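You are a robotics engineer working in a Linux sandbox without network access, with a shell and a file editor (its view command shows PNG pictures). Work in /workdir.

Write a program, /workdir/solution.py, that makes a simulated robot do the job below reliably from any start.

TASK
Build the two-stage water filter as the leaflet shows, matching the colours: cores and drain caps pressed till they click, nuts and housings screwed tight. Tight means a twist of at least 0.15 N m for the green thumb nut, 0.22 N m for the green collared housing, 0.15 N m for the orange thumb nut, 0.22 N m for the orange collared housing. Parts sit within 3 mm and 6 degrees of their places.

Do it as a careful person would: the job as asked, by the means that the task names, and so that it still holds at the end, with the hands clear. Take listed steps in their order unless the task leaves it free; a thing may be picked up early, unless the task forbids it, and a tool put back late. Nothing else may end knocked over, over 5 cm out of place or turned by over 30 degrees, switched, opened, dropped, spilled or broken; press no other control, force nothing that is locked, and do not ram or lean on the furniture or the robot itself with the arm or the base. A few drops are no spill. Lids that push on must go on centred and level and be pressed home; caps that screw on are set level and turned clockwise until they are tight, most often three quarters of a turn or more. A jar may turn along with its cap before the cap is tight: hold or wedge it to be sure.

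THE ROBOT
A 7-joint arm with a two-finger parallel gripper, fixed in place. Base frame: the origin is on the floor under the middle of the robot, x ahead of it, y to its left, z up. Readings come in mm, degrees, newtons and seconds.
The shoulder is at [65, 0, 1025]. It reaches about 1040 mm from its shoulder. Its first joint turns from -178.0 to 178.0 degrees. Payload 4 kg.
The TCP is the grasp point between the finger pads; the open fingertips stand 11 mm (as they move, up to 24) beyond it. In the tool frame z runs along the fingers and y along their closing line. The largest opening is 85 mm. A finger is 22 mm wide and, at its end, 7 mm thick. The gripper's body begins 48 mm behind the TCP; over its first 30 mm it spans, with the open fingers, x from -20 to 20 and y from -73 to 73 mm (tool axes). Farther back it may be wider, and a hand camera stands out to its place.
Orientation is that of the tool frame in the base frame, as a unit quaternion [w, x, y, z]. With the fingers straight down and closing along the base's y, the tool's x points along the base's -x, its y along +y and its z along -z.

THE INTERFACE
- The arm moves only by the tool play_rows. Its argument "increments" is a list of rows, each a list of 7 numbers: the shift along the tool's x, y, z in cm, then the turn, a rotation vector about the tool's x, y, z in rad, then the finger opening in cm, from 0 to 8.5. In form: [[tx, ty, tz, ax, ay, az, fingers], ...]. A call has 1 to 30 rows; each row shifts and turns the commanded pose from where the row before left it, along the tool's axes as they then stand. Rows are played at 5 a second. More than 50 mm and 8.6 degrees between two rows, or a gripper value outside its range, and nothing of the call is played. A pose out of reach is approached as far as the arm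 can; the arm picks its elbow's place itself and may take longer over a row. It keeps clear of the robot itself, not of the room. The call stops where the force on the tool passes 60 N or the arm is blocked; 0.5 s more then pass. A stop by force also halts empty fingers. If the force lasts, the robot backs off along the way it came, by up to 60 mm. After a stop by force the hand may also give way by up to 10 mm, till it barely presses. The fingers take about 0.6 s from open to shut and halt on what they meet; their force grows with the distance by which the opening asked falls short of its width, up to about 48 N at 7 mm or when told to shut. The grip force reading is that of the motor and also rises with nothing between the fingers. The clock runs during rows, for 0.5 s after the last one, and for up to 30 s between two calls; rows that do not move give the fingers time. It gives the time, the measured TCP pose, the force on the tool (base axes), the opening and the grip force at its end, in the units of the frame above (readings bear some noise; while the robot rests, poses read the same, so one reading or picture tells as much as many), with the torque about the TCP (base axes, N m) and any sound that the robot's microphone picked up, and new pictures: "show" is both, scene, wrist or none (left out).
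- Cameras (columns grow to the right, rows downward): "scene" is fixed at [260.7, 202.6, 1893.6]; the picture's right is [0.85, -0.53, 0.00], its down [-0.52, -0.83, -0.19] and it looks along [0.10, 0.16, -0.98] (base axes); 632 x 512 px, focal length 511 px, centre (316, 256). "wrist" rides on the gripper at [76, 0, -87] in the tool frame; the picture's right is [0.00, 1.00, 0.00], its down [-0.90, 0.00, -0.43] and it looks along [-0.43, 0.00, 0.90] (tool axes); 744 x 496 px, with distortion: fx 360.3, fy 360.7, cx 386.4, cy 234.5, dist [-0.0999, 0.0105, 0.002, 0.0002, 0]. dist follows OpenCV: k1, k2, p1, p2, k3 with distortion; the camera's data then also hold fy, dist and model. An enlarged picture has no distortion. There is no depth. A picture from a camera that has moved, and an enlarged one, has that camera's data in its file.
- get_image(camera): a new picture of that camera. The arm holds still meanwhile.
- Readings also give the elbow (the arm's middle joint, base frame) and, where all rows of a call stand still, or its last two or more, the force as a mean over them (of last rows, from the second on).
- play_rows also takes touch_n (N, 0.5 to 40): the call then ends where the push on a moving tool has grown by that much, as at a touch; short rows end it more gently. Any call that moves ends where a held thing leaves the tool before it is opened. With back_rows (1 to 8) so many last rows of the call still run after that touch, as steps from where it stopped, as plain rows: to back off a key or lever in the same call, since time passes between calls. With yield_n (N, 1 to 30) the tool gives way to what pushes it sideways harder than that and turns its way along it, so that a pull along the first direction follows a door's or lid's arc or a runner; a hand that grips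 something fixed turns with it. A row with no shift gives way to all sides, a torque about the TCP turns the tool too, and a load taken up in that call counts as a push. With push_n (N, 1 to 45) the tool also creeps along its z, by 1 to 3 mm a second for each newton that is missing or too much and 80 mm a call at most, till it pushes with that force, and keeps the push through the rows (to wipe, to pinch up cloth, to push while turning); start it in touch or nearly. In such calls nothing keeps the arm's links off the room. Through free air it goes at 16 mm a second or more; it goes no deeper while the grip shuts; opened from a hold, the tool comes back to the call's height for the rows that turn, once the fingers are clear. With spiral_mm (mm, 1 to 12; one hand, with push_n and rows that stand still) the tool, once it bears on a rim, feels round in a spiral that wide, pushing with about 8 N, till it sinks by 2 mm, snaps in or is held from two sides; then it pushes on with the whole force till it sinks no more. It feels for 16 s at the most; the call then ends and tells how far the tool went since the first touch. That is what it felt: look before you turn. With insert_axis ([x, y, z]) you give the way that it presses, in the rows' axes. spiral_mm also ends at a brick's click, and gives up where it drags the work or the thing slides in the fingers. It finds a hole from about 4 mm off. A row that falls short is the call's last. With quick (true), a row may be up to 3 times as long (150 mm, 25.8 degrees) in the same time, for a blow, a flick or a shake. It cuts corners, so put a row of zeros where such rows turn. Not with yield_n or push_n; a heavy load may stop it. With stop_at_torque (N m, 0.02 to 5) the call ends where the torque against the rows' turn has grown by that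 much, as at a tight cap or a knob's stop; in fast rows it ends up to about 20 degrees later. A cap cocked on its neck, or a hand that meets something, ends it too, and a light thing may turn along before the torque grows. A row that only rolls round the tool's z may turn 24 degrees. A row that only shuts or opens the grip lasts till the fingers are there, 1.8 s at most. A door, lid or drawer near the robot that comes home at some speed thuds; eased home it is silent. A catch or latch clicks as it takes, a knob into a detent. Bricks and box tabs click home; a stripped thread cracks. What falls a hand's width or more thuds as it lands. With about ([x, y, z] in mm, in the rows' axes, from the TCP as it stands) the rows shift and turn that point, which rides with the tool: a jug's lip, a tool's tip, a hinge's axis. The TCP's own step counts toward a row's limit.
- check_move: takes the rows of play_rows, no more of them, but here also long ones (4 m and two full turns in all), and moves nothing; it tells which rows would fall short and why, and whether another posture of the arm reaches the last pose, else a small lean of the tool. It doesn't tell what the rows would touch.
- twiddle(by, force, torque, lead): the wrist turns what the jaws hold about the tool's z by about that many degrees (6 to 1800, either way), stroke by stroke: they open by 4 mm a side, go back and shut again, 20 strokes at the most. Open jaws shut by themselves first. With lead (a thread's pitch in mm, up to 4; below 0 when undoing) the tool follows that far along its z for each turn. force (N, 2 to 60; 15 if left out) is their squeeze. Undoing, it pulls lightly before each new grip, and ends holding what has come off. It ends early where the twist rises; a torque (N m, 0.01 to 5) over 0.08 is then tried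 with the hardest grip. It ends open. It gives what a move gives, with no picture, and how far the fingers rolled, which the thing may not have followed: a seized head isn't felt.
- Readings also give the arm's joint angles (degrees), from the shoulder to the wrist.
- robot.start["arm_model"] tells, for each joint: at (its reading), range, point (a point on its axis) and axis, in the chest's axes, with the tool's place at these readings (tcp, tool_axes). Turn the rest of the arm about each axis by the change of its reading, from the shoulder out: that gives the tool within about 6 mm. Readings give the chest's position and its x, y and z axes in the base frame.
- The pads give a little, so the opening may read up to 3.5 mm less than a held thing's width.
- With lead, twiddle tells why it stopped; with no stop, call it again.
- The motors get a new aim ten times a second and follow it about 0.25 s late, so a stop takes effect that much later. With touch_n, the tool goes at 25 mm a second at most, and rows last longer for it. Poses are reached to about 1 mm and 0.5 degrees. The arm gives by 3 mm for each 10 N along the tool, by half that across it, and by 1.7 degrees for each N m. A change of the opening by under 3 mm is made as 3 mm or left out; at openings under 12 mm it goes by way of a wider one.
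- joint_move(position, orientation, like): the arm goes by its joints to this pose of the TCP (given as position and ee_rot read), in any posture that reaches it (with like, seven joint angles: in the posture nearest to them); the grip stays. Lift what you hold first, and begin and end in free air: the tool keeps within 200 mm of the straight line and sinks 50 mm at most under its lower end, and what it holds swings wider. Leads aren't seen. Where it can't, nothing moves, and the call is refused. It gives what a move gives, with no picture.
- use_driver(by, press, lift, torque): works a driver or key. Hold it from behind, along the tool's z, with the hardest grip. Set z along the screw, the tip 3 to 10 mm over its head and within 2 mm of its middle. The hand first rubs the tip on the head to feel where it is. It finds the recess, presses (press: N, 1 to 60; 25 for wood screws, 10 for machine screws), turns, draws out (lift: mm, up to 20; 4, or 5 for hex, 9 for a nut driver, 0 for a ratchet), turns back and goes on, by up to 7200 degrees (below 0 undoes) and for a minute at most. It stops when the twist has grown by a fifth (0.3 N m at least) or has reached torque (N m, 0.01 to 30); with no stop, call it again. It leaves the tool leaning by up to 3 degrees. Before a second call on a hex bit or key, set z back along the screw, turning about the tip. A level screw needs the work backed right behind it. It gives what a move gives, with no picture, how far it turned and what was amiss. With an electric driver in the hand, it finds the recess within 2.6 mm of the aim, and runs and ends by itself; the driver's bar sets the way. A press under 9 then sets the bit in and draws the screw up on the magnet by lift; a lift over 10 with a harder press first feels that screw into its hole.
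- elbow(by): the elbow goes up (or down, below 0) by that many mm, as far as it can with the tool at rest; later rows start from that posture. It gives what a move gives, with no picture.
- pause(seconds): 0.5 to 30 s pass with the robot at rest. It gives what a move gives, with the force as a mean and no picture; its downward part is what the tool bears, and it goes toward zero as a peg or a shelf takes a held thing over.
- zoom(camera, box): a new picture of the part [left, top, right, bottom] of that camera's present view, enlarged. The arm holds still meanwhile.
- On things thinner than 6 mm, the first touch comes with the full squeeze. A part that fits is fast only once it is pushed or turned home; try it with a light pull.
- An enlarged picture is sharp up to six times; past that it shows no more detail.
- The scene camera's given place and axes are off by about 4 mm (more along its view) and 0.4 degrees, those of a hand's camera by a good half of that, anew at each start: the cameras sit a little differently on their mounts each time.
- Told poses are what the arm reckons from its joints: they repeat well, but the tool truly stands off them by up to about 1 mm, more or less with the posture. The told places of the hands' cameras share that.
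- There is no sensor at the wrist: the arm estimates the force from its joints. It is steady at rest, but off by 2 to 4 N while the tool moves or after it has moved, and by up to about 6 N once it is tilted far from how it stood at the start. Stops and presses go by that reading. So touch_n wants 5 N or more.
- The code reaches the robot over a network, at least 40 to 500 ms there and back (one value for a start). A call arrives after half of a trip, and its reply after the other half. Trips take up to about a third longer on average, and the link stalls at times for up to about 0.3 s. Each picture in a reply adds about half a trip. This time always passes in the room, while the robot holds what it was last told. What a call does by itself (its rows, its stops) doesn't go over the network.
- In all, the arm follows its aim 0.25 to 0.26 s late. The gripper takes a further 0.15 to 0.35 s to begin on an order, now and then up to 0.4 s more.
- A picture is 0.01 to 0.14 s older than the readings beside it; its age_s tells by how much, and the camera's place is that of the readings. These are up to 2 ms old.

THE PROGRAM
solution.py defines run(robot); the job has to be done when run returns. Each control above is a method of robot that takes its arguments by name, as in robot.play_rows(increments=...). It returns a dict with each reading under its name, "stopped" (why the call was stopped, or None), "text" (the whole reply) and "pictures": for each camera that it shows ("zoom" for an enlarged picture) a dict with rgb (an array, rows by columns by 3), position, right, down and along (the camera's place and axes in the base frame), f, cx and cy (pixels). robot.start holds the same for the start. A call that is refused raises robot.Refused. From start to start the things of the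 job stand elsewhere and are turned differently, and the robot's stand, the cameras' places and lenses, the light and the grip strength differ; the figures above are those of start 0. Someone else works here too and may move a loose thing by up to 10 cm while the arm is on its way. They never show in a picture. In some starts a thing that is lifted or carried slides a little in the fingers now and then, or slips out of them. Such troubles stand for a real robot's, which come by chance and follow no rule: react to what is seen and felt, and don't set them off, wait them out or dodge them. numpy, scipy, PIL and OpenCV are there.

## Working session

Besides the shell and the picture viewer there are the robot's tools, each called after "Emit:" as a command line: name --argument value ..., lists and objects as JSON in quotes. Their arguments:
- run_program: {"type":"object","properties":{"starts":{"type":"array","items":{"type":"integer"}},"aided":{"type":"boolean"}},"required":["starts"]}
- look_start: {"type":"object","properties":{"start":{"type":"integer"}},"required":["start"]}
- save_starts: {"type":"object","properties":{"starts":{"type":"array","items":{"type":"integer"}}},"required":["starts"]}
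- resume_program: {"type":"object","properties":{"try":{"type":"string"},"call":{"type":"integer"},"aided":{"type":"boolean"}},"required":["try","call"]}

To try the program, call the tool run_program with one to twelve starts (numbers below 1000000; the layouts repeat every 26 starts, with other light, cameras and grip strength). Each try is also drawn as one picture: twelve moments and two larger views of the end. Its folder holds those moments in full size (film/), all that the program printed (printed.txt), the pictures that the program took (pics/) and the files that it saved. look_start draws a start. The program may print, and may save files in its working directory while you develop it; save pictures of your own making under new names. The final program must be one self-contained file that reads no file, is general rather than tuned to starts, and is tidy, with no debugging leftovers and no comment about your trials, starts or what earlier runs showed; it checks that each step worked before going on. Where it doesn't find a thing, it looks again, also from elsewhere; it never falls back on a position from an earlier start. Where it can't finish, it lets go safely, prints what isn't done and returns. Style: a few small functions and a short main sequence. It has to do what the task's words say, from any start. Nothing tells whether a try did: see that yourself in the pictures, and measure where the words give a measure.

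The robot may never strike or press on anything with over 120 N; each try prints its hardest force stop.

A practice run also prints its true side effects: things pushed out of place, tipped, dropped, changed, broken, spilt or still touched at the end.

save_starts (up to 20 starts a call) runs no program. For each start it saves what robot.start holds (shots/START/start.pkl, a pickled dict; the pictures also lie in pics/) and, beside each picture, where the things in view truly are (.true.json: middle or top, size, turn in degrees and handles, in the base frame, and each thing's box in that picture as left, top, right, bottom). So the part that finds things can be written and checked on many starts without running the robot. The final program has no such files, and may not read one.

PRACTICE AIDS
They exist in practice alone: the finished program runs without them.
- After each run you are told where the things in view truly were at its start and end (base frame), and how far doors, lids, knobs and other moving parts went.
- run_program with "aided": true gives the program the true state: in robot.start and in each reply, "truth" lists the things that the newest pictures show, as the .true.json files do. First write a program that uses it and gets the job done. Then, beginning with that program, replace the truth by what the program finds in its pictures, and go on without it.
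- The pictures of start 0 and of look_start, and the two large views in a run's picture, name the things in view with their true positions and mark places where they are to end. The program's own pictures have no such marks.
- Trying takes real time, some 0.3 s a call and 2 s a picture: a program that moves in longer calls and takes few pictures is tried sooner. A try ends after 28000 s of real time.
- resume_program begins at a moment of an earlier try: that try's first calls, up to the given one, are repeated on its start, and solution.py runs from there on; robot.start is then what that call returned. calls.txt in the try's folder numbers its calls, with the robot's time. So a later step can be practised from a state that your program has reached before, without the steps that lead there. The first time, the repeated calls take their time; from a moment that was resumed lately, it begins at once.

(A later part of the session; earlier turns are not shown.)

```bash
cd /workdir && cat src/f_survey.py src/g_plan.py
```

```text
# ---------------------------------------------------------------- looking round

USUAL_TABLE_HEIGHT = 740
OUTLOOKS = [(470, 0), (470, -24), (470, 24), (470, 48), (350, 30), (350, 0), (350, -30), (470, -48),
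            (600, -35), (600, -12), (600, 12), (600, 35), (400, 65), (400, -65)]


def outlook(arm, table, towards, radius, swing):
    """A pose from which the hand camera looks straight down on a good part of the table."""
    azimuth = heading(towards - arm.shoulder) + swing
    return pose_of([*(arm.shoulder + radius * turn(Z, azimuth)[:, 0])[:2], table + 350], tool_axes(azimuth, 28))


def chart_below(arm, table):
    view = arm.look()
    return Chart(view, view.on_level(view.centre, table + 5)[0])


def find_manifold(arm, bench):
    scene = View(arm.robot.start["pictures"]["scene"])
    towards = scene.on_level(scene.centre, bench.table)[0]
    arm.move(shifted(arm.aim, Z * max(0, bench.table + 350 - arm.aim[2, 3])), opening=85, rest=1)
    for place in OUTLOOKS:
        arm.repose(outlook(arm, bench.table, towards, *place))
        if bench.find_bosses(chart_below(arm, bench.table)):
            return
    raise Trouble("the manifold is not in sight")


def sight_bosses(arm, bench):
    """Sees the bosses from several sides: for each sight the stage, the camera's told pose and the boss in its frame."""
    sights = []
    for yaw, height, aside in ((0, 260, 0), (100, 170, 45), (100, 70, -25), (0, 70, 0), (-100, 70, -25), (-100, 170, 45),
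                               (0, 150, -80), (0, 150, 80)):
        axes = tool_axes(heading(bench.middle - arm.shoulder) + yaw)
        arm.travel(pose_of(bench.middle + height * Z + aside * axes[:, 1 if yaw == 0 else 0], axes), bench)
        poses = {stage: pose_of(top - BOSS[stage].length * Z) for stage, top in bench.bosses.items()}
        view = arm.look_at(np.concatenate([hull_points(BOSS[stage], poses[stage], 10) for stage in STAGES]))
        for stage in STAGES:
            pose, share = fit(view, BOSS[stage], poses[stage], [4 * X, 4 * Y, 4 * Z])
            if share > 0.7:
                sights.append((stage, view.told, carried(np.linalg.inv(view.told) @ pose, BOSS[stage].length * Z)))
    if len(sights) < 10:
        raise Trouble("the bosses cannot be measured")
    return sights


def touch_boss(arm, bench):
    """The height of the bosses' tops, by touch."""
    over = pose_of(bench.bosses["green"] + finger_reach(15) * Z, tool_axes(heading(bench.middle - arm.shoulder)))
    arm.travel(shifted(over, 25 * Z), bench, opening=15)
    if not arm.feel(shifted(over, -20 * Z), step=2):
        raise Trouble("the boss cannot be felt")
    top = arm.pose[2, 3] - finger_reach(arm.gap)
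    arm.rise(40)
    return top


def calibrate(arm, bench):
    """Finds how the hand camera sits on its mount, and with that where the bosses truly are."""
    sights, top = sight_bosses(arm, bench), touch_boss(arm, bench)

    def unpack(x):
        return (pose_of(x[:3], Rotation.from_rotvec(np.radians(x[3:6])).as_matrix()),
                {stage: np.array([*place, top]) for stage, place in zip(STAGES, x[6:10].reshape(2, 2))}, x[10])

    def misses(x):
        mount, bosses, scale = unpack(x)
        errors = [(carried(np.linalg.inv(told @ mount), bosses[stage]) - scale * seen, unit(seen))
                  for stage, told, seen in sights]
        return np.concatenate([0.06 * x[:3], 0.5 * x[3:6], *(error - 0.88 * ray * (error @ ray) for error, ray in errors)])

    guess = [0] * 6 + [value for stage in STAGES for value in bench.bosses[stage][:2]] + [1]
    arm.mount, bench.bosses, _ = unpack(optimize.least_squares(misses, guess, loss="soft_l1", f_scale=0.5).x)
    bench.table = top - bench.BOSS_HEIGHT


def survey(arm, bench):
    """Looks over the table from one place after another until the leaflet, the stand and all parts are found."""
    charts = []
    for place in OUTLOOKS:
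        arm.travel(outlook(arm, bench.table, bench.middle, *place), bench, opening=85)
        charts.append(chart_below(arm, bench.table))
        if len(charts) == 3:
            bench.find_leaflet(charts)
        for chart in charts if len(charts) == 3 else charts[3:][-1:]:
            bench.observe(chart)
        if bench.stand and all(len(bench.known(kind)) >= bench.needs(kind) for kind in LOOSE):
            return


def locate_stray(arm, bench, guess, eye):
    """Fits a part in any position and at any height, where it was guessed as seen from the eye."""
    kind, ray = guess.kind, (eye - guess.middle) / (eye - guess.middle)[2]
    middles = [guess.middle + ray * height for height in range(0, bench.BOSS_HEIGHT, 8)]
    view = arm.look_at(np.concatenate([hull_points(kind, shifted(guess.pose, middle - guess.middle), 10)
                                       for middle in middles]))
    tilts = (guess.tilt - 15, guess.tilt + 15) if kind.length > 2 * kind.radius else (0, 25, 55, 85)
    part = locate(view, kind, [pose for middle in middles for pose in
                               (shifted(guess.pose, middle - guess.middle), *aslant(kind, middle, *tilts))])
    return part if part.score > 0.8 and (part.tilt > 45 or has_colour(view, part)) else None


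def search(arm, bench, kind):
    """Looks for the missing parts of a kind: over the table from the nearest places first, then closely at doubtful spots."""
    here, suspects = arm.pose[:3, 3], []
    poses = [outlook(arm, bench.table, bench.middle, *place) for place in OUTLOOKS]
    for pose in sorted(poses, key=lambda pose: np.linalg.norm(pose[:3, 3] + 60 * unit(pose[:3, 3] * [1, 1, 0]) - here)):
        arm.travel(pose, bench, opening=85)
        chart = chart_below(arm, bench.table)
        bench.observe(chart, [kind])
        if len(bench.known(kind)) >= bench.needs(kind):
            return
        suspects += [(guess, chart.view.eye) for guess in bench.suspects(chart, kind)]
    for guess, eye in sorted(suspects, key=lambda suspect: -suspect[0].score)[:8]:
        over = pose_of(guess.middle + 140 * Z, tool_axes(heading(guess.middle - arm.shoulder)))
        if in_reach(arm.shoulder, over):
            arm.travel(over, bench)
            part = locate_stray(arm, bench, guess, eye)
            if part and not any(map(part.overlaps, bench.loose + list(bench.built.values()))):
                bench.loose.append(part)
                return
    raise Trouble(f"the missing {kind.name} is nowhere to be seen")
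# ---------------------------------------------------------------- choosing grasps

HOVER, AMPLE_ROOM = 70, 6
# Where the fingers may take a part, best first: a height on its axis, and how far the fingertips go past that.
STANDING_HOLDS = {"seal": [(-1.5, 0)], "core": [(38, 0)], "housing": [(62, 0)], "disc": [(1.5, 0), (5, 0)],
                  "nut": [(1.5, 0), (5, 0)], "cap": [(4, 0), (8, 0)]}
LYING_HOLDS = {"core": [(38, 6.5), (46, 5), (31, 5), (55, 4), (30, 3)], "housing": [(50, 14), (62, 9), (40, 9), (72, 6)],
               "disc": [(4, 8)], "nut": [(5, 8)], "cap": [(8, 6)]}


@dataclass
class Grasp:
    part: Part
    pose: np.ndarray
    width: float
    opening: float
    strain: float = 0.0
    merit: float = -100.0

    @property
    def held(self):
        """The part in the tool's frame."""
        return Part(self.part.kind, np.linalg.inv(self.pose) @ self.part.pose)


def ways_to_take(part):
    """Orientations of the tool that close across a part's axis: the part turned to match, the axes and their strain."""
    if part.tilt < 45:
        for yaw, lean in itertools.product(range(0, 360, 10), (0, 6, -6, 12, -12, 18, 24, 30)):
            axes = tool_axes(yaw, lean)
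            yield part, axes, abs(lean) / 2 + 2 * abs(90 - angle_between(axes[:, 1], part.pose[:3, 2]))
        return
    for roll, flip, lean in itertools.product((0, 12, -12, 24, -24), (0, 180), range(-60, 61, 6)):
        rolled = turn(part.pose[:3, 2], roll)
        axes = rolled @ tool_axes(heading(part.pose[:3, 2]) + flip, lean)
        strain = (lean / 40) ** 2 + (min(angle_between(axes[:, 2], -part.pose[:3, 2]), 90) / 40) ** 2 - 2.5 + abs(roll) / 6
        yield Part(part.kind, swung(part.pose, rolled, part.middle)), axes, strain


def grasps(part, table):
    holds = (STANDING_HOLDS if part.tilt < 45 else LYING_HOLDS)[part.kind.form]
    for turned, axes, strain in ways_to_take(part):
        for (rank, (along, past)), spare in itertools.product(enumerate(holds), (11, 6)):
            width = next(2 * r for low, high, r in part.kind.solids + part.kind.glass if low <= max(along, 0) <= high)
            point, droop = carried(part.pose, along * Z), 11 * abs(axes[2, 0]) + (width / 2 + 10) * abs(axes[2, 1])
            if part.tilt < 45:
                point = point + droop * Z + 12 * axes[:, 2] * [1, 1, 0]
            past = min(past, (point[2] - droop - table - 1.5) / -axes[2, 2])
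            if past > 2 or part.tilt < 45:
                yield Grasp(turned, pose_of(point - axes[:, 2] * (finger_reach(width) - past), axes), width,
                            width + spare, strain + 1.5 * rank + (11 - spare) / 2)


def best_of(arm, options, room_for):
    """The grasp with the most room for the least strain. Its merit is below 0 if none will do."""
    rated = []
    for grasp in options:
        yaw = yaw_lean_roll(grasp.pose)[0] - heading(grasp.pose[:3, 3] - arm.shoulder)
        rated.append((1 + (grasp.strain + abs(wrap(yaw)) / 60 + angle_apart(arm.pose, grasp.pose) / 45) / 15, grasp))
    best = Grasp(None, None, 0, 0)
    for burden, grasp in sorted(rated, key=lambda rating: rating[0]):
        if AMPLE_ROOM / burden <= best.merit:
            break
        room = min(room_for(grasp), AMPLE_ROOM)
        best = max(best, replace(grasp, merit=min(room, room / burden)), key=lambda grasp: grasp.merit)
    return best


def room_for_hand(arm, bench, grasp, without):
    """How many mm the open hand has to spare in a grasp."""
    if not (in_reach(arm.shoulder, grasp.pose) and in_reach(arm.shoulder, shifted(grasp.pose, HOVER * Z), 8)):
        return -100
    hand = hand_points(grasp.opening)
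    points, body = carried(grasp.pose, hand), hand[:, 2] < -40
    blocks = bench.blocks(without)
    if isinstance(without, Part):
        blocks += [own for own in part_blocks(without.kind, without.pose) if own[4] + own[5] > grasp.width / 2 + 4]
    return min((distances(points, blocks) - 0.5 - 5 * body).min(), points[body, 2].min() - bench.table - 8)


def best_placing(arm, bench, grasp, goal, stage=None):
    """The same grasp with its part at a goal, turned about the vertical as suits the hand best."""
    there = Part(grasp.part.kind, goal)
    pose = goal @ np.linalg.inv(grasp.held.pose)
    options = [replace(grasp, part=Part(there.kind, swung(goal, spin, there.middle)), pose=swung(pose, spin, there.middle))
               for spin in (turn(Z, angle) for angle in range(0, 360, 10)) if pose[2, 2] < -0.1]
    return best_of(arm, options, lambda placing: room_for_hand(arm, bench, placing, stage))


def better_place(arm, bench, grasp, step=None):
    """A placing on free table; with a step, one from which the part can be taken straight to its place."""
    kind, spots = grasp.part.kind, bench.free_spots(arm.shoulder)
    tilt, height = min(kind.rests, key=lambda rest: abs(rest[0] - grasp.part.tilt))
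    righted = turn(np.cross(Z, grasp.part.pose[:3, 2]), tilt - grasp.part.tilt)
    for spot, towards in itertools.product(spots, (90, -90, 60, -60, 120, -120)):
        spin = turn(Z, heading(spot - arm.shoulder) + towards - yaw_lean_roll(grasp.pose)[0])
        part = Part(kind, swung(grasp.part.pose, spin @ righted, grasp.part.middle))
        part.pose[:3, 3] += [*(spot - part.middle)[:2], bench.table + height - part.pose[2, 3]]
        placing = replace(grasp, part=part, pose=part.pose @ np.linalg.inv(grasp.held.pose))
        if room_for_hand(arm, bench, placing, None) > 3 and best_grasp(arm, bench, part, step).merit > 3:
            return placing
    raise Trouble(f"there is no free place for the {kind.name}")


def best_grasp(arm, bench, part, step=None):
    """The best grasp of a loose part; with a step, one that also has room at its place."""
    placings = {}

    def room_for(grasp):
        room = room_for_hand(arm, bench, grasp, part)
        if step is None or room < 0:
            return room
        hold = tuple(np.round(grasp.held.pose[:3, 2:] * [20, 0.1]).ravel())
        if hold not in placings:
            placing = best_placing(arm, bench, grasp, bench.goal(step), step.stage)
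            placings[hold] = room_for_hand(arm, bench, placing, step.stage) if placing.part else -100
        return min(room, placings[hold])

    return best_of(arm, grasps(part, bench.table), room_for)
```

```bash
cd /workdir && cat src/h_handle.py src/i_seal.py
```

```text
# ---------------------------------------------------------------- taking and placing

FELT_SQUEEZE = 5.5


def viewpoint(arm, bench, grasp):
    """A pose near a grasp from which the hand camera looks steeply down on its part."""
    yaw, lean, roll = yaw_lean_roll(grasp.pose)
    for distance, view_lean in itertools.product((90, 130, 190), (np.clip(lean, 0, 40), lean / 2, lean)):
        axes = tool_axes(yaw, view_lean, roll)
        for away in (-axes[:, 2], Z):
            pose = pose_of(grasp.part.middle + (distance + grasp.part.kind.length / 3) * away, axes)
            if room_for_hand(arm, bench, replace(grasp, pose=pose, opening=85), None) > 8:
                return pose
    return shifted(grasp.pose, 2 * HOVER * Z)


def sight(arm, bench, part):
    """Looks at a part from close by and brings its pose up to date. Gives None if it is no longer there."""
    bench.observe(Chart(arm.look(), np.array([*part.middle[:2], bench.table + 5])))
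    near = [other for other in bench.loose if other.kind is part.kind and np.linalg.norm(other.middle - part.middle) < 30]
    if not near:
        return None
    part = near[0]
    axis = part.pose[:3, 2]
    seen = arm.measure(part, [2 * X, 2 * Y, 0.4 * Z], [3 * Z, np.cross(axis, Z)] if part.tilt > 45 else [])
    foot = np.array([[*seen.middle[:2], hull_points(seen.kind, seen.pose)[:, 2].min() + 3.5]])
    if seen.score < 0.7 or distances(foot, bench.fixed_blocks())[0] < 0:
        seen = locate_stray(arm, bench, part, carried(arm.pose, arm.camera_in_tool[:3, 3])) or seen
    if seen.score < 0.6:
        bench.loose.remove(part)
        return None
    part.pose = seen.pose
    return part


def plan_grasp(arm, bench, part, step):
    """A grasp that serves at the step's place too; failing that, and with less merit, one that only lifts the part."""
    grasp = best_grasp(arm, bench, part, step)
    if step and grasp.merit < 1.5:
        grasp = best_grasp(arm, bench, part)
        grasp.merit = min(grasp.merit, grasp.merit / 4)
    return grasp


def approach(arm, bench, kind, step=None, near=None):
    """Hovers over a part of a kind: one near a place or on a stage, else the easiest to take. Gives it and its grasp."""
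    for _ in range(6):
        if len(bench.known(kind)) < bench.needs(kind):
            search(arm, bench, kind)
        wanted = bench.bosses.values() if near is None else [near]
        alike = [part for part in bench.known(kind)
                 if any(np.linalg.norm((part.middle - place)[:2]) < 50 for place in wanted)] or bench.known(kind)
        part, grasp = max(((part, plan_grasp(arm, bench, part, step)) for part in alike), key=lambda option: option[1].merit)
        if grasp.part is None:
            raise Trouble(f"the {kind.name} is out of reach")
        arm.travel(viewpoint(arm, bench, grasp), bench, opening=85)
        part = sight(arm, bench, part)
        if part:
            return part, plan_grasp(arm, bench, part, step)
    raise Trouble(f"the {kind.name} is not where it was seen")


def come_down(arm, bench, grasp):
    """Brings the open fingers round a part."""
    if grasp.merit < -1:
        raise Trouble("the fingers have no room")
    above = shifted(grasp.pose, 45 * Z)
    if angle_apart(arm.aim, above) > 15 or np.linalg.norm((arm.aim - above)[:2, 3]) > 12:
        arm.travel(above, bench, opening=grasp.opening)
    arm.settle(above, within=1.0, opening=grasp.opening)
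    if arm.feel(grasp.pose, force=8) and arm.pose[2, 3] > grasp.pose[2, 3] + 2:
        raise Trouble(f"the fingers met something at the {grasp.part.kind.name}")


def lift(arm, bench, part, grasp):
    """Lifts what the fingers have shut on. Gives the grasp as it has turned out."""
    load = replace(grasp, pose=arm.pose, width=arm.gap)
    if arm.feel(shifted(arm.aim, 25 * Z), force=20):
        raise Trouble(f"the {part.kind.name} does not come free")
    bench.loose.remove(part)
    arm.load = load
    if not arm.holds:
        raise Trouble(f"the {part.kind.name} slipped from the fingers")
    return load


def take(arm, bench, part, grasp):
    come_down(arm, bench, grasp)
    arm.grip(grasp.width - FELT_SQUEEZE if part.kind is FELT else 0)
    if abs(arm.gap - grasp.width + 1.5) > 5 or arm.squeeze < 1.5:
        raise Trouble(f"the fingers missed the {part.kind.name}")
    return lift(arm, bench, part, grasp)


def release(arm, opening):
    arm.load = None
    arm.grip(opening)
    arm.withdraw(HOVER)


def set_down(arm, bench, placing):
    arm.travel(shifted(placing.pose, 20 * Z), bench, placing.held)
    arm.feel(shifted(placing.pose, -2 * Z), force=6, step=3)
    bench.loose.append(placing.part)
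    release(arm, placing.opening)


def make_room(arm, bench, part):
    """Lays aside the neighbour that most hinders the fingers at a part, if there is one."""
    def merit_without(other):
        rest = copy.copy(bench)
        rest.loose = [one for one in bench.loose if one is not other]
        return best_grasp(arm, rest, part).merit

    neighbours = [other for other in bench.loose if other is not part and other.kind is not SEAL
                  and np.linalg.norm(other.middle - part.middle) < 110 and best_grasp(arm, bench, other).merit > 0]
    other = max(neighbours, key=merit_without, default=None)
    if other is None or merit_without(other) < merit_without(None) + 1:
        return False
    grasp = take(arm, bench, *approach(arm, bench, other.kind, near=other.middle))
    set_down(arm, bench, better_place(arm, bench, grasp))
    return True


def fetch(arm, bench, step):
    """Takes a part so that it can be brought to its place; one that lies awkwardly is first laid better."""
    for _ in range(5):
        part, grasp = approach(arm, bench, step.kind, step)
        if grasp.merit < 0.15 and make_room(arm, bench, part):
            continue
        grasp = take(arm, bench, part, grasp)
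        if best_placing(arm, bench, grasp, bench.goal(step), step.stage).merit > 0.5:
            return grasp
        set_down(arm, bench, better_place(arm, bench, grasp, step))
    raise Trouble(f"the {step.kind.name} cannot be held as its place needs")


def in_hand(arm, grasp):
    """The grasp as it is now. The part is taken to have slid in the fingers only as far as the picture clearly shows."""
    x, y, z = arm.pose[:3, :3].T
    kind, pose = grasp.part.kind, arm.pose @ grasp.held.pose
    if kind is FELT:
        pose[:3, :3] -= (1 - arm.gap / (2 * kind.radius)) * np.outer(y, y) @ pose[:3, :3]
    view = arm.look_at(hull_points(kind, pose, 12))
    fits = [fit(view, kind, pose, [across * x, 0.5 * y, along * z], [swing * y, 0.7 * np.cross(y, pose[:3, 2])])
            for across, along, swing in ((1.5, 0.15, 1), (2, 1.5, 3), (6, 4.5, 9))]
    pose, share = next(one for one in fits if one[1] > max(share for _, share in fits) - 0.1)
    if share < 0.6 or not arm.holds:
        raise Trouble(f"the {kind.name} cannot be made out in the fingers")
    pose[:3, :3] = Rotation.from_matrix(pose[:3, :3]).as_matrix()
    return replace(grasp, part=Part(kind, pose), pose=arm.pose)


def aligned(grasp, goal):
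    """The tool pose that brings a held part to a goal with the least turning."""
    axis, origin = grasp.part.pose[:3, 2], grasp.part.pose[:3, 3]
    turned = swung(grasp.pose, turn(np.cross(axis, goal[:3, 2]), angle_between(axis, goal[:3, 2])), origin)
    return shifted(turned, goal[:3, 3] - origin)


def deliver(arm, bench, grasp, step):
    """Lowers a held part onto its stage until it bears; where it catches on a rim, the hand feels for the way in.

    A disc that has passed the shoulder of its core may slide the rest of the way by itself.
    """
    goal = bench.goal(step, step.loose)
    headroom = bench.top_of(step.stage) - goal[2, 3]
    for _ in range(3):
        placing = best_placing(arm, bench, grasp, goal, step.stage)
        if placing.merit < 0:
            raise Trouble(f"the hand has no room to place the {step.kind.name}")
        arm.travel(shifted(placing.pose, (headroom + 20) * Z), bench, grasp.held)
        grasp = in_hand(arm, grasp)
        if grasp.part.tilt < 8:
            break
    pose = aligned(grasp, goal)
    arm.settle(shifted(pose, (headroom + 5) * Z), within=0.4)
    arm.feel(shifted(pose, -2.5 * Z))
    leeway = max(3, headroom - 21) if step.kind.form == "disc" else 3
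    for _ in range(3):
        if arm.holds and arm.pose[2, 3] > pose[2, 3] + leeway:
            arm.press(10, spiral_mm=4, insert_axis=(-arm.pose[2, :3]).tolist())
    if arm.pose[2, 3] > pose[2, 3] + leeway:
        raise Trouble(f"the {step.kind.name} does not go into its place")


def place_part(arm, bench, step):
    grasp = fetch(arm, bench, step)
    deliver(arm, bench, grasp, step)
    bench.built[step] = Part(step.kind, bench.goal(step, step.loose))
    release(arm, grasp.opening)


def free_hand(arm, bench):
    """Puts back what the fingers still hold, or else opens them, and rises."""
    arm.grip(arm.opening)
    try:
        if arm.holds:
            arm.rise(HOVER)
            set_down(arm, bench, arm.load)
    except Trouble:
        pass
    release(arm, max(arm.opening, arm.gap + 10))
    arm.unwind(bench.table)
# ---------------------------------------------------------------- seals

PINCH_RADIUS, PINCH_OPENING = 25, 20


def tip_seal(arm, bench, grasp, peg):
    """Lays one side of a seal on top of its peg, where its wall can be pinched. Gives the seal as it then lies."""
    come_down(arm, bench, grasp)
    arm.grip(grasp.width - 6)
    low, middle = grasp.pose[:3, 1], grasp.part.middle
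    off_peg = (middle - peg) @ low
    way = [shifted(swung(arm.aim, turn(np.cross(Z, low), angle), grasp.part.pose[:3, 3] + PINCH_RADIUS * low), shift * low)
           for angle, shift in ((3.5, 0), (7, 1.5 - off_peg / 2), (7, 4.5 - off_peg))]
    if arm.play(*way):
        arm.play(way[-1])
    release(arm, grasp.opening)
    guesses = [swung(shifted(grasp.part.pose, (2 + tilt / 4) * low), turn(np.cross(Z, low), tilt), middle + 4 * low)
               for tilt in range(0, 33, 8)]
    view = arm.look_at(hull_points(SEAL, guesses[2], 9))
    return locate(view, SEAL, guesses + aslant(SEAL, middle + 7 * low, 22))


def pinch_seal(arm, bench, seal):
    """Takes a seal by its wall: on its high side if it lies aslant, else where there is most room."""
    sides = [unit(-seal.pose[:3, 2] * [1, 1, 0])] if seal.tilt > 4 else circle(18)
    options = []
    for side, yaw in itertools.product(sides, (90, -90)):
        wall = seal.pose[:3, 3] + PINCH_RADIUS * unit(np.cross(seal.pose[:3, 2], np.cross(side, Z)))
        pose = pose_of(wall + finger_reach(PINCH_OPENING) * Z, tool_axes(heading(side) + yaw))
        options.append(Grasp(seal, pose, SEAL.radius - SEAL.bore, PINCH_OPENING))
    grasp = best_of(arm, options, lambda grasp: room_for_hand(arm, bench, grasp, seal))
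    if grasp.part is None:
        raise Trouble("the seal is out of reach")
    arm.travel(shifted(grasp.pose, 30 * Z), bench, opening=PINCH_OPENING)
    arm.settle(shifted(grasp.pose, 12 * Z))
    arm.feel(shifted(grasp.pose, -10 * Z), force=6, step=2)
    arm.grip(0)
    if not 4 < arm.gap < 11:
        raise Trouble("the fingers missed the seal's wall")
    inwards = unit((seal.middle - grasp.pose[:3, 3]) * [1, 1, 0])
    level = pose_of(arm.pose[:3, 3] - finger_reach(arm.gap) * Z + PINCH_RADIUS * inwards)
    return lift(arm, bench, seal, replace(grasp, part=Part(SEAL, level)))


def drop_seal(arm, bench, grasp, step):
    """Hooks the seal's far side over the boss and lets go of its near side, so that it falls round the boss."""
    top = bench.bosses[step.stage]
    placing = best_placing(arm, bench, grasp, pose_of(top), step.stage)
    arm.travel(shifted(placing.pose, 25 * Z), bench, grasp.held)
    level = arm.pose @ grasp.held.pose
    far = unit((level - arm.pose)[:3, 3] * [1, 1, 0])
    guesses = [swung(level, turn(np.cross(Z, far), tilt), level[:3, 3] - PINCH_RADIUS * far + 3 * Z) for tilt in range(0, 29, 7)]
    seal = locate(arm.look_at(hull_points(SEAL, guesses[2], 10)), SEAL, guesses, 1.5)
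    if seal.score < 0.7:
        raise Trouble("the seal cannot be made out in the fingers")
    pose = aligned(replace(grasp, part=seal, pose=arm.pose), pose_of(top + 0.7 * far, turn(np.cross(Z, far), 6)))
    arm.settle(shifted(pose, 6 * Z), within=0.4)
    arm.feel(shifted(pose, -5 * Z), force=6, step=2)
    arm.move(shifted(arm.aim, Z - 0.7 * far), rest=1)
    bench.built[step] = Part(SEAL, bench.goal(step, step.loose))
    release(arm, 16)


def place_seal(arm, bench, step):
    for _ in range(5):
        seal, grasp = approach(arm, bench, SEAL)
        peg = next((peg for peg in bench.pegs if np.linalg.norm(seal.middle - peg) < 8), None)
        if peg is not None and seal.tilt < 4:
            seal.pose = tip_seal(arm, bench, grasp, peg).pose
            if seal.tilt < 4:
                continue
        drop_seal(arm, bench, pinch_seal(arm, bench, seal), step)
        return
    raise Trouble("the seal does not come off its peg")
```

```bash
cd /workdir && cat src/j_fasten.py src/z_main.py dev.py build.py ed.py L /tmp/lib.py /tmp/t2.py
```

```text
# ---------------------------------------------------------------- making parts fast

# For pressing: the opening of the fingers, the height on the part at which their tips bear, and the forces in N.
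PRESSES = {"seal": (49, 4, (20, 28, 36, 45)), "disc": (19, 8, (8,)),
           "core": (17, 15, (20, 35, 45)), "cap": (5, 14, (20, 35, 45))}
FLUSH_OPENING = 36
# For screwing: the width that the fingers take, the height of their tips, the thread's pitch and the twist in N m.
THREADS = {"nut": (30, 5.5, 1.25, 0.45), "housing": (53, 66, 2.0, 0.55)}


def hover(arm, bench, step, opening=85, height=0.0):
    """Brings the open hand over a stage. Gives the pose in which fingers so far apart reach to a height on the step's part."""
    goal = bench.goal(step)
    upright = Grasp(Part(step.kind, goal), pose_of(goal[:3, 3] + (height + finger_reach(opening)) * Z, tool_axes(0)),
                    opening, opening)
    pose = best_placing(arm, bench, upright, goal, step.stage).pose
    top = max(bench.top_of(step.stage) - goal[2, 3], step.loose + step.kind.length)
    arm.travel(shifted(pose, (top - height + 35) * Z), bench, opening=85)
    return pose


def find_on_stage(arm, bench, step, above=0.0):
    """The step's part as the hand camera sees it on its stage, or None. It is expected so far above its place."""
    kind, goal = step.kind, bench.goal(step)
    heights = np.arange(0, np.clip(bench.top_of(step.stage) - goal[2, 3] - 12, step.loose + 7, 50), 6)
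    poses = [shifted(goal, height * Z) for height in heights]
    view = arm.look_at(np.concatenate([hull_points(kind, pose, 7) for pose in poses]), bench.screens(step))
    part = locate(view, kind, [bench.goal(step, above)], 1)
    if part.score < 0.99:
        other = locate(view, kind, poses, 1)
        other = locate(view, kind, [other.pose, *aslant(kind, other.middle, 14)], 1)
        part = other if 1 - other.score < (1 - part.score) / 2 else part
    clear = part.score > (0.7 if kind.form == "disc" else 0.84) and has_colour(view, part)
    return part if clear and part.pose[2, 3] > goal[2, 3] - 4.5 else None


def sits(bench, step, part, above=3.0, tilt=5.0):
    """Whether a part that was seen is on its stage's axis, no higher above its place and no more aslant than this."""
    if part is None:
        return False
    off = part.middle - carried(bench.goal(step), step.kind.length / 2 * Z)
    return np.hypot(*off[:2]) < 3 and off[2] < above and part.tilt < tilt


def sits_loosely(bench, step, part):
    return sits(bench, step, part, step.loose + 4.5, 20 if step.kind is SEAL else 8)


def check_seat(arm, bench, step):
    if not sits_loosely(bench, step, find_on_stage(arm, bench, step, step.loose)):
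        raise Trouble(f"the {step.kind.name} is not in its seat")


def bear_down(arm, pose, opening, forces, wipe=0 * X):
    """Sets the fingertips on a part and presses, harder and harder, until the hand has sunk to a pose.

    It gives up where the hand slides aside or the fingers jam.
    """
    arm.settle(pose_of([*pose[:2, 3], arm.pose[2, 3]], pose[:3, :3]), opening=opening)
    arm.feel(pose, step=3)
    for count, force in enumerate(forces):
        arm.press(force, wipe * (count == 0))
        off = arm.pose[:3, 3] - pose[:3, 3]
        if off[2] < 0.3 or np.linalg.norm(off[:2] - wipe[:2]) > 3.5 or arm.squeeze > 16:
            break


def push_down(arm, bench, step):
    """Pushes a seal or a disc that does not lie flat in its place, with a fingertip on its high and on its low side.

    A seal's high side is first wiped off the rim of the boss and pressed flush with its top.
    """
    opening, height, forces = PRESSES[step.kind.form]
    goal = bench.goal(step)[:3, 3]
    for _ in range(4):
        if sits(bench, step, find_on_stage(arm, bench, step), 2.5 if step.kind is SEAL else 3.5):
            return
        pose = hover(arm, bench, step, opening, height)
        part = find_on_stage(arm, bench, step, step.loose)
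        if not sits(bench, step, part, 50, 25):
            raise Trouble(f"the {step.kind.name} is not in its seat")
        high, ahead = unit((goal - carried(part.pose, 20 * Z)) * [1, 1, 0]), heading(goal - arm.shoulder)
        pose = pose_of(pose[:3, 3], tool_axes(ahead + (heading(high) - ahead) % 180 - 90))
        above = shifted(pose, (bench.top_of(step.stage) - goal[2] + 6) * Z)
        arm.travel(above, bench, opening=opening)
        if step.kind is SEAL and hull_points(SEAL, part.pose)[:, 2].max() > bench.bosses[step.stage][2] + 1.5:
            flush = pose_of(bench.bosses[step.stage] + (finger_reach(FLUSH_OPENING) + 0.5) * Z, pose[:3, :3])
            bear_down(arm, flush, FLUSH_OPENING, (12, 22, 32), 3 * high)
            arm.withdraw(6)
        bear_down(arm, pose, opening, forces)
        release(arm, 75)
    if not sits(bench, step, find_on_stage(arm, bench, step)):
        raise Trouble(f"the {step.kind.name} does not go down")


def press_home(arm, bench, step):
    """Presses a core or a cap from above, harder and harder, until it clicks."""
    opening, height, forces = PRESSES[step.kind.form]
    pose = hover(arm, bench, step, opening, height)
    check_seat(arm, bench, step)
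    arm.grip(opening)
    arm.settle(shifted(pose, (bench.top_of(step.stage) - bench.goal(step)[2, 3] - 8) * Z))
    arm.feel(shifted(pose, -2 * Z))
    for force in forces:
        if not arm.clicked:
            arm.press(force)
    if not arm.clicked:
        arm.play(shifted(arm.aim, -3 * Z), step=1.0, rest=3)
    release(arm, opening + 10)
    hover(arm, bench, step)
    if not (arm.clicked and sits(bench, step, find_on_stage(arm, bench, step))):
        raise Trouble(f"the {step.kind.name} does not click home")


def screw_tight(arm, bench, step):
    """Turns a nut or a housing clockwise until the twist has twice risen to its torque."""
    width, height, pitch, torque = THREADS[step.kind.form]
    pose = hover(arm, bench, step, width + 12, height)
    check_seat(arm, bench, step)
    arm.settle(shifted(pose, 20 * Z), opening=width + 12)
    arm.feel(pose)
    stops = 0
    for _ in range(7):
        stops = stops + 1 if arm.twist(720, torque, pitch) else 0
        if stops == 2:
            break
        arm.move(pose_of(pose[:3, 3], arm.pose[:3, :3]), rest=1)
    arm.unwind(bench.table)
    hover(arm, bench, step)
    if not (stops == 2 and sits(bench, step, find_on_stage(arm, bench, step))):
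        raise Trouble(f"the {step.kind.name} does not screw down tight")
# ---------------------------------------------------------------- the job

ATTEMPTS = 8
FASTEN = {"seal": push_down, "disc": push_down, "core": press_home, "cap": press_home,
          "nut": screw_tight, "housing": screw_tight}


def take_stock(arm, bench, step):
    """Looks whether the step's part is in its seat, fast or not. One that lies askew on the stage counts as loose."""
    hover(arm, bench, step)
    part = find_on_stage(arm, bench, step, step.loose)
    bench.built.pop(step, None)
    if part:
        bench.loose = [other for other in bench.loose if not other.overlaps(part)]
    if sits_loosely(bench, step, part):
        bench.built[step] = Part(step.kind, bench.goal(step, step.loose))
    elif part:
        bench.loose.append(part)


def do_step(arm, bench, step):
    """Places a part and makes it fast. After any trouble it frees the hand and goes on from what it then sees."""
    for attempt in range(ATTEMPTS):
        try:
            if attempt:
                take_stock(arm, bench, step)
            if step not in bench.built:
                arm.clicked = False
                (place_seal if step.kind is SEAL else place_part)(arm, bench, step)
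            FASTEN[step.kind.form](arm, bench, step)
            bench.built[step] = Part(step.kind, bench.goal(step))
            return
        except Trouble as trouble:
            print(f"Trouble with {step}: {trouble}.")
            free_hand(arm, bench)
    raise Trouble(f"{step} could not be fitted")


def run(robot):
    arm, bench, steps = Arm(robot), Bench(USUAL_TABLE_HEIGHT), leaflet_steps()
    try:
        find_manifold(arm, bench)
        calibrate(arm, bench)
        survey(arm, bench)
        while steps:
            if abs(arm.joints[2]) > 35:
                arm.unwind(bench.table)
            do_step(arm, bench, steps[0])
            steps.pop(0)
        print("The filter is built.")
    except (Trouble, robot.Refused) as trouble:
        print(f"Stopped: {trouble}. Not done:", *steps, sep="\n  ")
    free_hand(arm, bench)
# ---- development hooks
import time as _time, pickle as _pickle, base64 as _b64, traceback as _tb, zlib as _zlib
np.set_printoptions(suppress=True,linewidth=220,precision=1)
_n=[0]; _calls=[0]; _last={}; _quiet=[0]; _logf=open('log.txt','w')
def log(*a): print(*a,file=_logf,flush=True)
def both(*a): print(*a); log(*a)
class Logged:
    def __init__(s,r): s._r=r; s.start=r.start; s.Refused=r.Refused
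    def __getattr__(s,name):
        def call(**k):
            _calls[0]+=1
            r=getattr(s._r,name)(**k)
            _last.update(r)
            if name not in('zoom','get_image'):
                o={a:b for a,b in k.items() if a not in('increments','show','position','orientation','like','insert_axis')}
                st=(r['stopped'] or '').replace('the force on the tool changed by as much as was asked; the commanded pose now lies on the row\x27s line, as far along as the tool got','TOUCH')
                log('   ',_calls[0],name[:4],len(k.get('increments',[])),o or '','t',r['t'],r['position'],'F',r['wrist_force'],'gap',r['finger_gap'],r['gripper_force'],'q',np.round(r['joint angles']).astype(int),st[:260],r.get('heard',''))
                if name=='twiddle' or 'spiral_mm' in k: log('        ',r['text'].replace('\n',' | ').split('1.0]]')[-1][:300])
            return r
        return call
def draw(view,kind,pose,img=None,col=(255,0,255)):
    img=view.rgb[:,:,::-1].copy() if img is None else img
    P,_=visible_edges(kind,pose,view.eye)
    for u,v in view.project(P[view.shows(P)]): cv2.circle(img,(int(round(u)),int(round(v))),1,col,-1)
    return img
_fit=fit
def fit(view,kind,pose,shifts,turns=()):
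    p,s=_fit(view,kind,pose,shifts,turns)
    if not np.any(view.distortion):
        _n[0]+=1
        img=draw(view,kind,p)
        cv2.putText(img,f'{_n[0]} {kind.name} {s:.2f}',(5,22),0,.7,(0,255,255),2)
        cv2.imwrite(f'fit_{_n[0]:03d}.jpg',img)
        log('      fit',_n[0],kind.name,p[:3,3],'tilt %.1f'%angle_between(p[:3,2],Z),'moved',p[:3,3]-pose[:3,3],'%.1fdeg'%angle_between(p[:3,2],pose[:3,2]),'share %.2f'%s)
    return p,s
def trace(*names):
    for name in names:
        def wrapped(*a,_f=globals()[name],_name=name,**k):
            log(' >',_name,*[getattr(x,'name',x) for x in a if isinstance(x,(Kind,str))]); t=_time.process_time()
            try: r=_f(*a,**k)
            except Trouble as e: log(' !',_name,e); raise
            g=r[1] if isinstance(r,tuple) and len(r)==2 else r
            if isinstance(g,Grasp) and g.part is not None: log(' <',_name,'merit %.1f'%g.merit,'ylr',np.array(yaw_lean_roll(g.pose)),'held',g.held.pose[:3,3],'cpu %.1f'%(_time.process_time()-t))
            elif isinstance(r,float): log(' <',_name,'%.1f'%r)
            return r
        globals()[name]=wrapped
def truth(arm,name,camera='wrist'):
    for t in arm.robot.get_image(camera=camera).get('truth',[]):
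        if name in t['name']: both('   TRUE',t['name'],t['centre'],t['tilt'],t['foot_top_z'])
def save(arm,bench,tag):
    P=lambda L:[(p.kind.name,p.pose) for p in L]; S=leaflet_steps()
    d=dict(vars(bench),loose=P(bench.loose),built={S.index(s):p.pose for s,p in bench.built.items()})
    _pickle.dump((d,arm.mount,arm.shoulder,arm.camera_in_tool,{k:v for k,v in arm.wide.items() if k!='rgb'},_calls[0]),open(f'state_{tag}.pkl','wb'))
    log('== saved',tag,'call',_calls[0],'t',_last.get('t'))
def restore(robot,blob):
    d,mount,shoulder,cam,wide,_calls[0]=_pickle.loads(_zlib.decompress(_b64.b64decode(blob)))
    K={k.name:k for k in LOOSE}; P=lambda L:[Part(K[n],p) for n,p in L]; S=leaflet_steps()
    bench=Bench(740); bench.pegs=[np.array([*b[:2],758.]) for b in d['stand'][2:]]; vars(bench).update(d,loose=P(d['loose']),built={S[i]:Part(S[i].kind,p) for i,p in d['built'].items()})
    arm=Arm.__new__(Arm); arm.robot,arm.mount,arm.shoulder,arm.camera_in_tool=robot,mount,shoulder,cam
    arm.wide=dict(wide,rgb=np.zeros((496,744,3),np.uint8)); arm.clicked=False; arm.load=None; arm.note(robot.start); arm.opening=arm.gap
    return arm,bench
_locate=locate
def locate(view,kind,guesses,*a):
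    global fit
    keep,fit=fit,_fit
    try: p=_locate(view,kind,guesses,*a)
    finally: fit=keep
    _n[0]+=1; img=draw(view,kind,p.pose); cv2.putText(img,f'{_n[0]} {kind.name} {p.score:.2f}',(5,22),0,.7,(0,255,255),2); cv2.imwrite(f'fit_{_n[0]:03d}.jpg',img)
    log('      loc',_n[0],kind.name,p.pose[:3,3],'tilt %.1f'%p.tilt,'of',len(guesses),'share %.2f'%p.score)
    return p
_fos=find_on_stage
def find_on_stage(arm,bench,step,*a):
    p=_fos(arm,bench,step,*a); log('   stage',*([p.pose[:3,3]-bench.goal(step)[:3,3],'tilt %.1f'%p.tilt,'%.2f'%p.score] if p else [None])); return p
trace(*[n for n in ('find_manifold','calibrate','survey','search','approach','take','set_down','make_room','in_hand','deliver','tip_seal','pinch_seal','drop_seal','push_down','take_stock','locate_stray','press_home','screw_tight','free_hand','is_on_stage') if n in globals()])
_do_step=do_step
def do_step(arm,bench,step):
    save(arm,bench,'%02d'%leaflet_steps().index(step)); log('## step',leaflet_steps().index(step),step)
    _do_step(arm,bench,step)
_run=run
def run(robot):
    robot=Logged(robot)
    if not STATE: return _run(robot)
    arm,bench=restore(robot,STATE)
    try:
        for step in leaflet_steps()[len(bench.built):len(bench.built)+globals().get('COUNT',99)]:
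            if abs(arm.joints[2])>35: arm.unwind(bench.table)
            do_step(arm,bench,step)
    except Trouble as e: both('Stopped',e)
import sys,glob,zlib,base64,pickle
src=''.join(open(f).read().rstrip('\n')+'\n\n\n' for f in sorted(glob.glob('/workdir/src/*.py')))
if len(sys.argv)>1:
    src+=open('/workdir/dev.py').read()
    if len(sys.argv)>2:
        raw=open(sys.argv[2],'rb').read(); print('resume at call',pickle.loads(raw)[-1])
        src+='STATE=%r\n'%base64.b64encode(zlib.compress(raw))
    else: src+='STATE=None\n'
    src+=open(sys.argv[1]).read()
src=src.rstrip('\n')+'\n'
compile(src,'solution.py','exec'); open('/workdir/solution.py','w').write(src)
def sub(p,*pairs):
    p='/workdir/'+p; s=open(p).read()
    for a,b in zip(pairs[::2],pairs[1::2]):
        assert a in s,(p,a)
        s=s.replace(a,b)
    open(p,'w').write(s)
def cut(p,first,last,new):
    p='/workdir/'+p; s=open(p).read(); a=s.index(first); b=s.index(last,a+1) if last else len(s)
    open(p,'w').write(s[:a]+new+s[b:])
#!/bin/bash
# L run from [to]  : compact log
f=$(ls -d runs/$1*|head -1)/log.txt
sed -n "/${2:-saved survey}/,/${3:-zzzz}/p" $f | sed -E 's/ +/ /g; s/ q \[[^]]*\]//; s/; the commanded pose.*measured one//; s/ play / p/; s/F \[[^]]*\] //; s/stopped in row/row/' | cut -c1-${W:-130}
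import glob,pickle,time,sys
for f in sorted(glob.glob('/workdir/src/*.py')): exec(open(f).read())
np.set_printoptions(suppress=True,linewidth=220,precision=1)
import json
def load(run,tag):
    d,mount,shoulder,cam,wide,_=pickle.load(open(f'{run}/state_{tag}.pkl','rb'))
    S=leaflet_steps(); K={k.name:k for k in LOOSE}; P=lambda L:[Part(K[n],p) for n,p in L]
    b=Bench(740); vars(b).update(d,loose=P(d['loose']),built={S[i]:Part(S[i].kind,p) for i,p in d['built'].items()})
    def view(f,gap=85):
        pic=json.load(open(f[:-4]+'.json')); pic={k:np.array(v) if isinstance(v,list) else v for k,v in pic.items()}; pic['rgb']=cv2.imread(f)[:,:,::-1].copy()
        return View(pic,mount,(View(pic).told@np.linalg.inv(cam),gap))
    return b,view
import re
def fits(run):
    """(number, kind, position, context, gap, file) for the fits after the survey"""
    L=open(run+'/log.txt').read().split('\n'); out=[]; ctx=''; gap=85; K={k.name:k for k in LOOSE}
    for l in L:
        m=re.search(r' gap ([\d.]+)',l)
        if m: gap=float(m[1])
        if l.startswith(' > '): ctx=l.split()[1]
        if l.startswith(' < deliver') or l.startswith(' < in_hand'): ctx='after'
        m=re.match(r'\s+fit (\d+) (\w+ \w+) \[([^\]]*)\].*share ([\d.]+)',l)
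        if m and m[2] in K: out.append([int(m[1]),K[m[2]],np.array(m[3].split(),float),ctx,gap,float(m[4])])
    Fs=sorted(glob.glob(run+'/pics/*zoom.png'),key=lambda f:int(f.split('/')[-1].split('_')[0]))
    return [o+[f] for o,f in zip(out[::-1],Fs[::-1])][::-1]
def checks(run):
    """the zoom pictures of sits calls: (fit number, step index, ctx, gap, result, file)"""
    L=open(run+'/log.txt').read().split('\n'); out=[]; ctx=''; gap=85; k=-1; rep=0; step=-1
    Fs=sorted(glob.glob(run+'/pics/*zoom.png'),key=lambda f:int(f.split('/')[-1].split('_')[0]))
    for i,l in enumerate(L):
        m=re.search(r' gap ([\d.]+)',l)
        if m: gap=float(m[1])
        if l.startswith('## step'): step=int(l.split()[2])
        if l.startswith(' > '): ctx=l.split()[1]; rep=0
        m=re.match(r'\s+fit (\d+) (\w+ \w+) ',l)
        if m:
            if m[2]=='orange boss' or (ctx=='in_hand' and rep in(1,2)): pass
            else: k+=1
            rep+=1
            if L[i+1].startswith('   sits'): out.append((int(m[1]),step,ctx,gap,'True' in L[i+1],Fs[k]))
    assert k==len(Fs)-1,(run,k,len(Fs))
    return out
exec(open('/tmp/lib.py').read())
from multiprocessing import Pool
import os
def variants(c,v):
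    grid=c.points(np.dstack(np.meshgrid(np.arange(800),np.arange(800)))); rgb=sample(v.rgb,v.project(grid)).astype(np.float32)
    _,sat,val=hsv_layers(rgb); red,_,blue=cv2.split(np.log(cv2.GaussianBlur(rgb,(0,0),1.2)+4))
    pale=c.framed&(sat<.3)&(val>50); w=red-blue-np.percentile((red-blue)[pale],20)
    dk=cv2.morphologyEx(np.log(val+4),cv2.MORPH_BLACKHAT,c.square(44))
    th=cv2.morphologyEx(np.log(val+4),cv2.MORPH_BLACKHAT,c.square(13))
    base=ramp(w,.05,.06)*ramp(dk,.38,.2)*c.framed
    return w,[c.masks['black'],base*ramp(-w,-.65,.15),base*ramp(-w,-.75,.15),ramp(th,.25,.2)*c.framed*ramp(w,.0,.06)]
def job(run):
    b,view=load(run,'00')
    seals=[p for p in b.loose if p.kind is SEAL]; discs=[p for p in b.loose if p.kind is DISC['black']]
    Fs=sorted(glob.glob(run+'/pics/*_wrist.png'))[2:6]; S=[];D=[];W=[]
    for f in Fs:
        v=view(f); c=Chart(v,v.on_level(v.centre,745)[0]); w,M=variants(c,v)
        for p in seals+discs:
            if not v.shows(hull_points(p.kind,p.pose),10).all(): continue
            box=np.array([*(c.cells(p.middle)-8).astype(int),16,16])
            (S if p.kind is SEAL else D).append([best_match(c,m.astype(np.float32),box,p.kind,p.pose)[0] for m in M])
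            if p.kind is SEAL: W.append([np.median(sample(w,c.cells(p.middle+circle(20)*r))) for r in (26.3,12)])
    np.set_printoptions(precision=2)
    return f'{run[5:]:12} seal min {np.min(S,0)} mean {np.mean(S,0)} disc {np.min(D,0)[:3] if D else 0} warm {np.mean(W,0)}'
R=sorted(glob.glob('runs/043_*')+glob.glob('runs/042_*')+glob.glob('runs/036_*'))
R=list({r.split('_')[1]:r for r in R}.values())
print('\n'.join(Pool(os.cpu_count()).map(job,R)))
```

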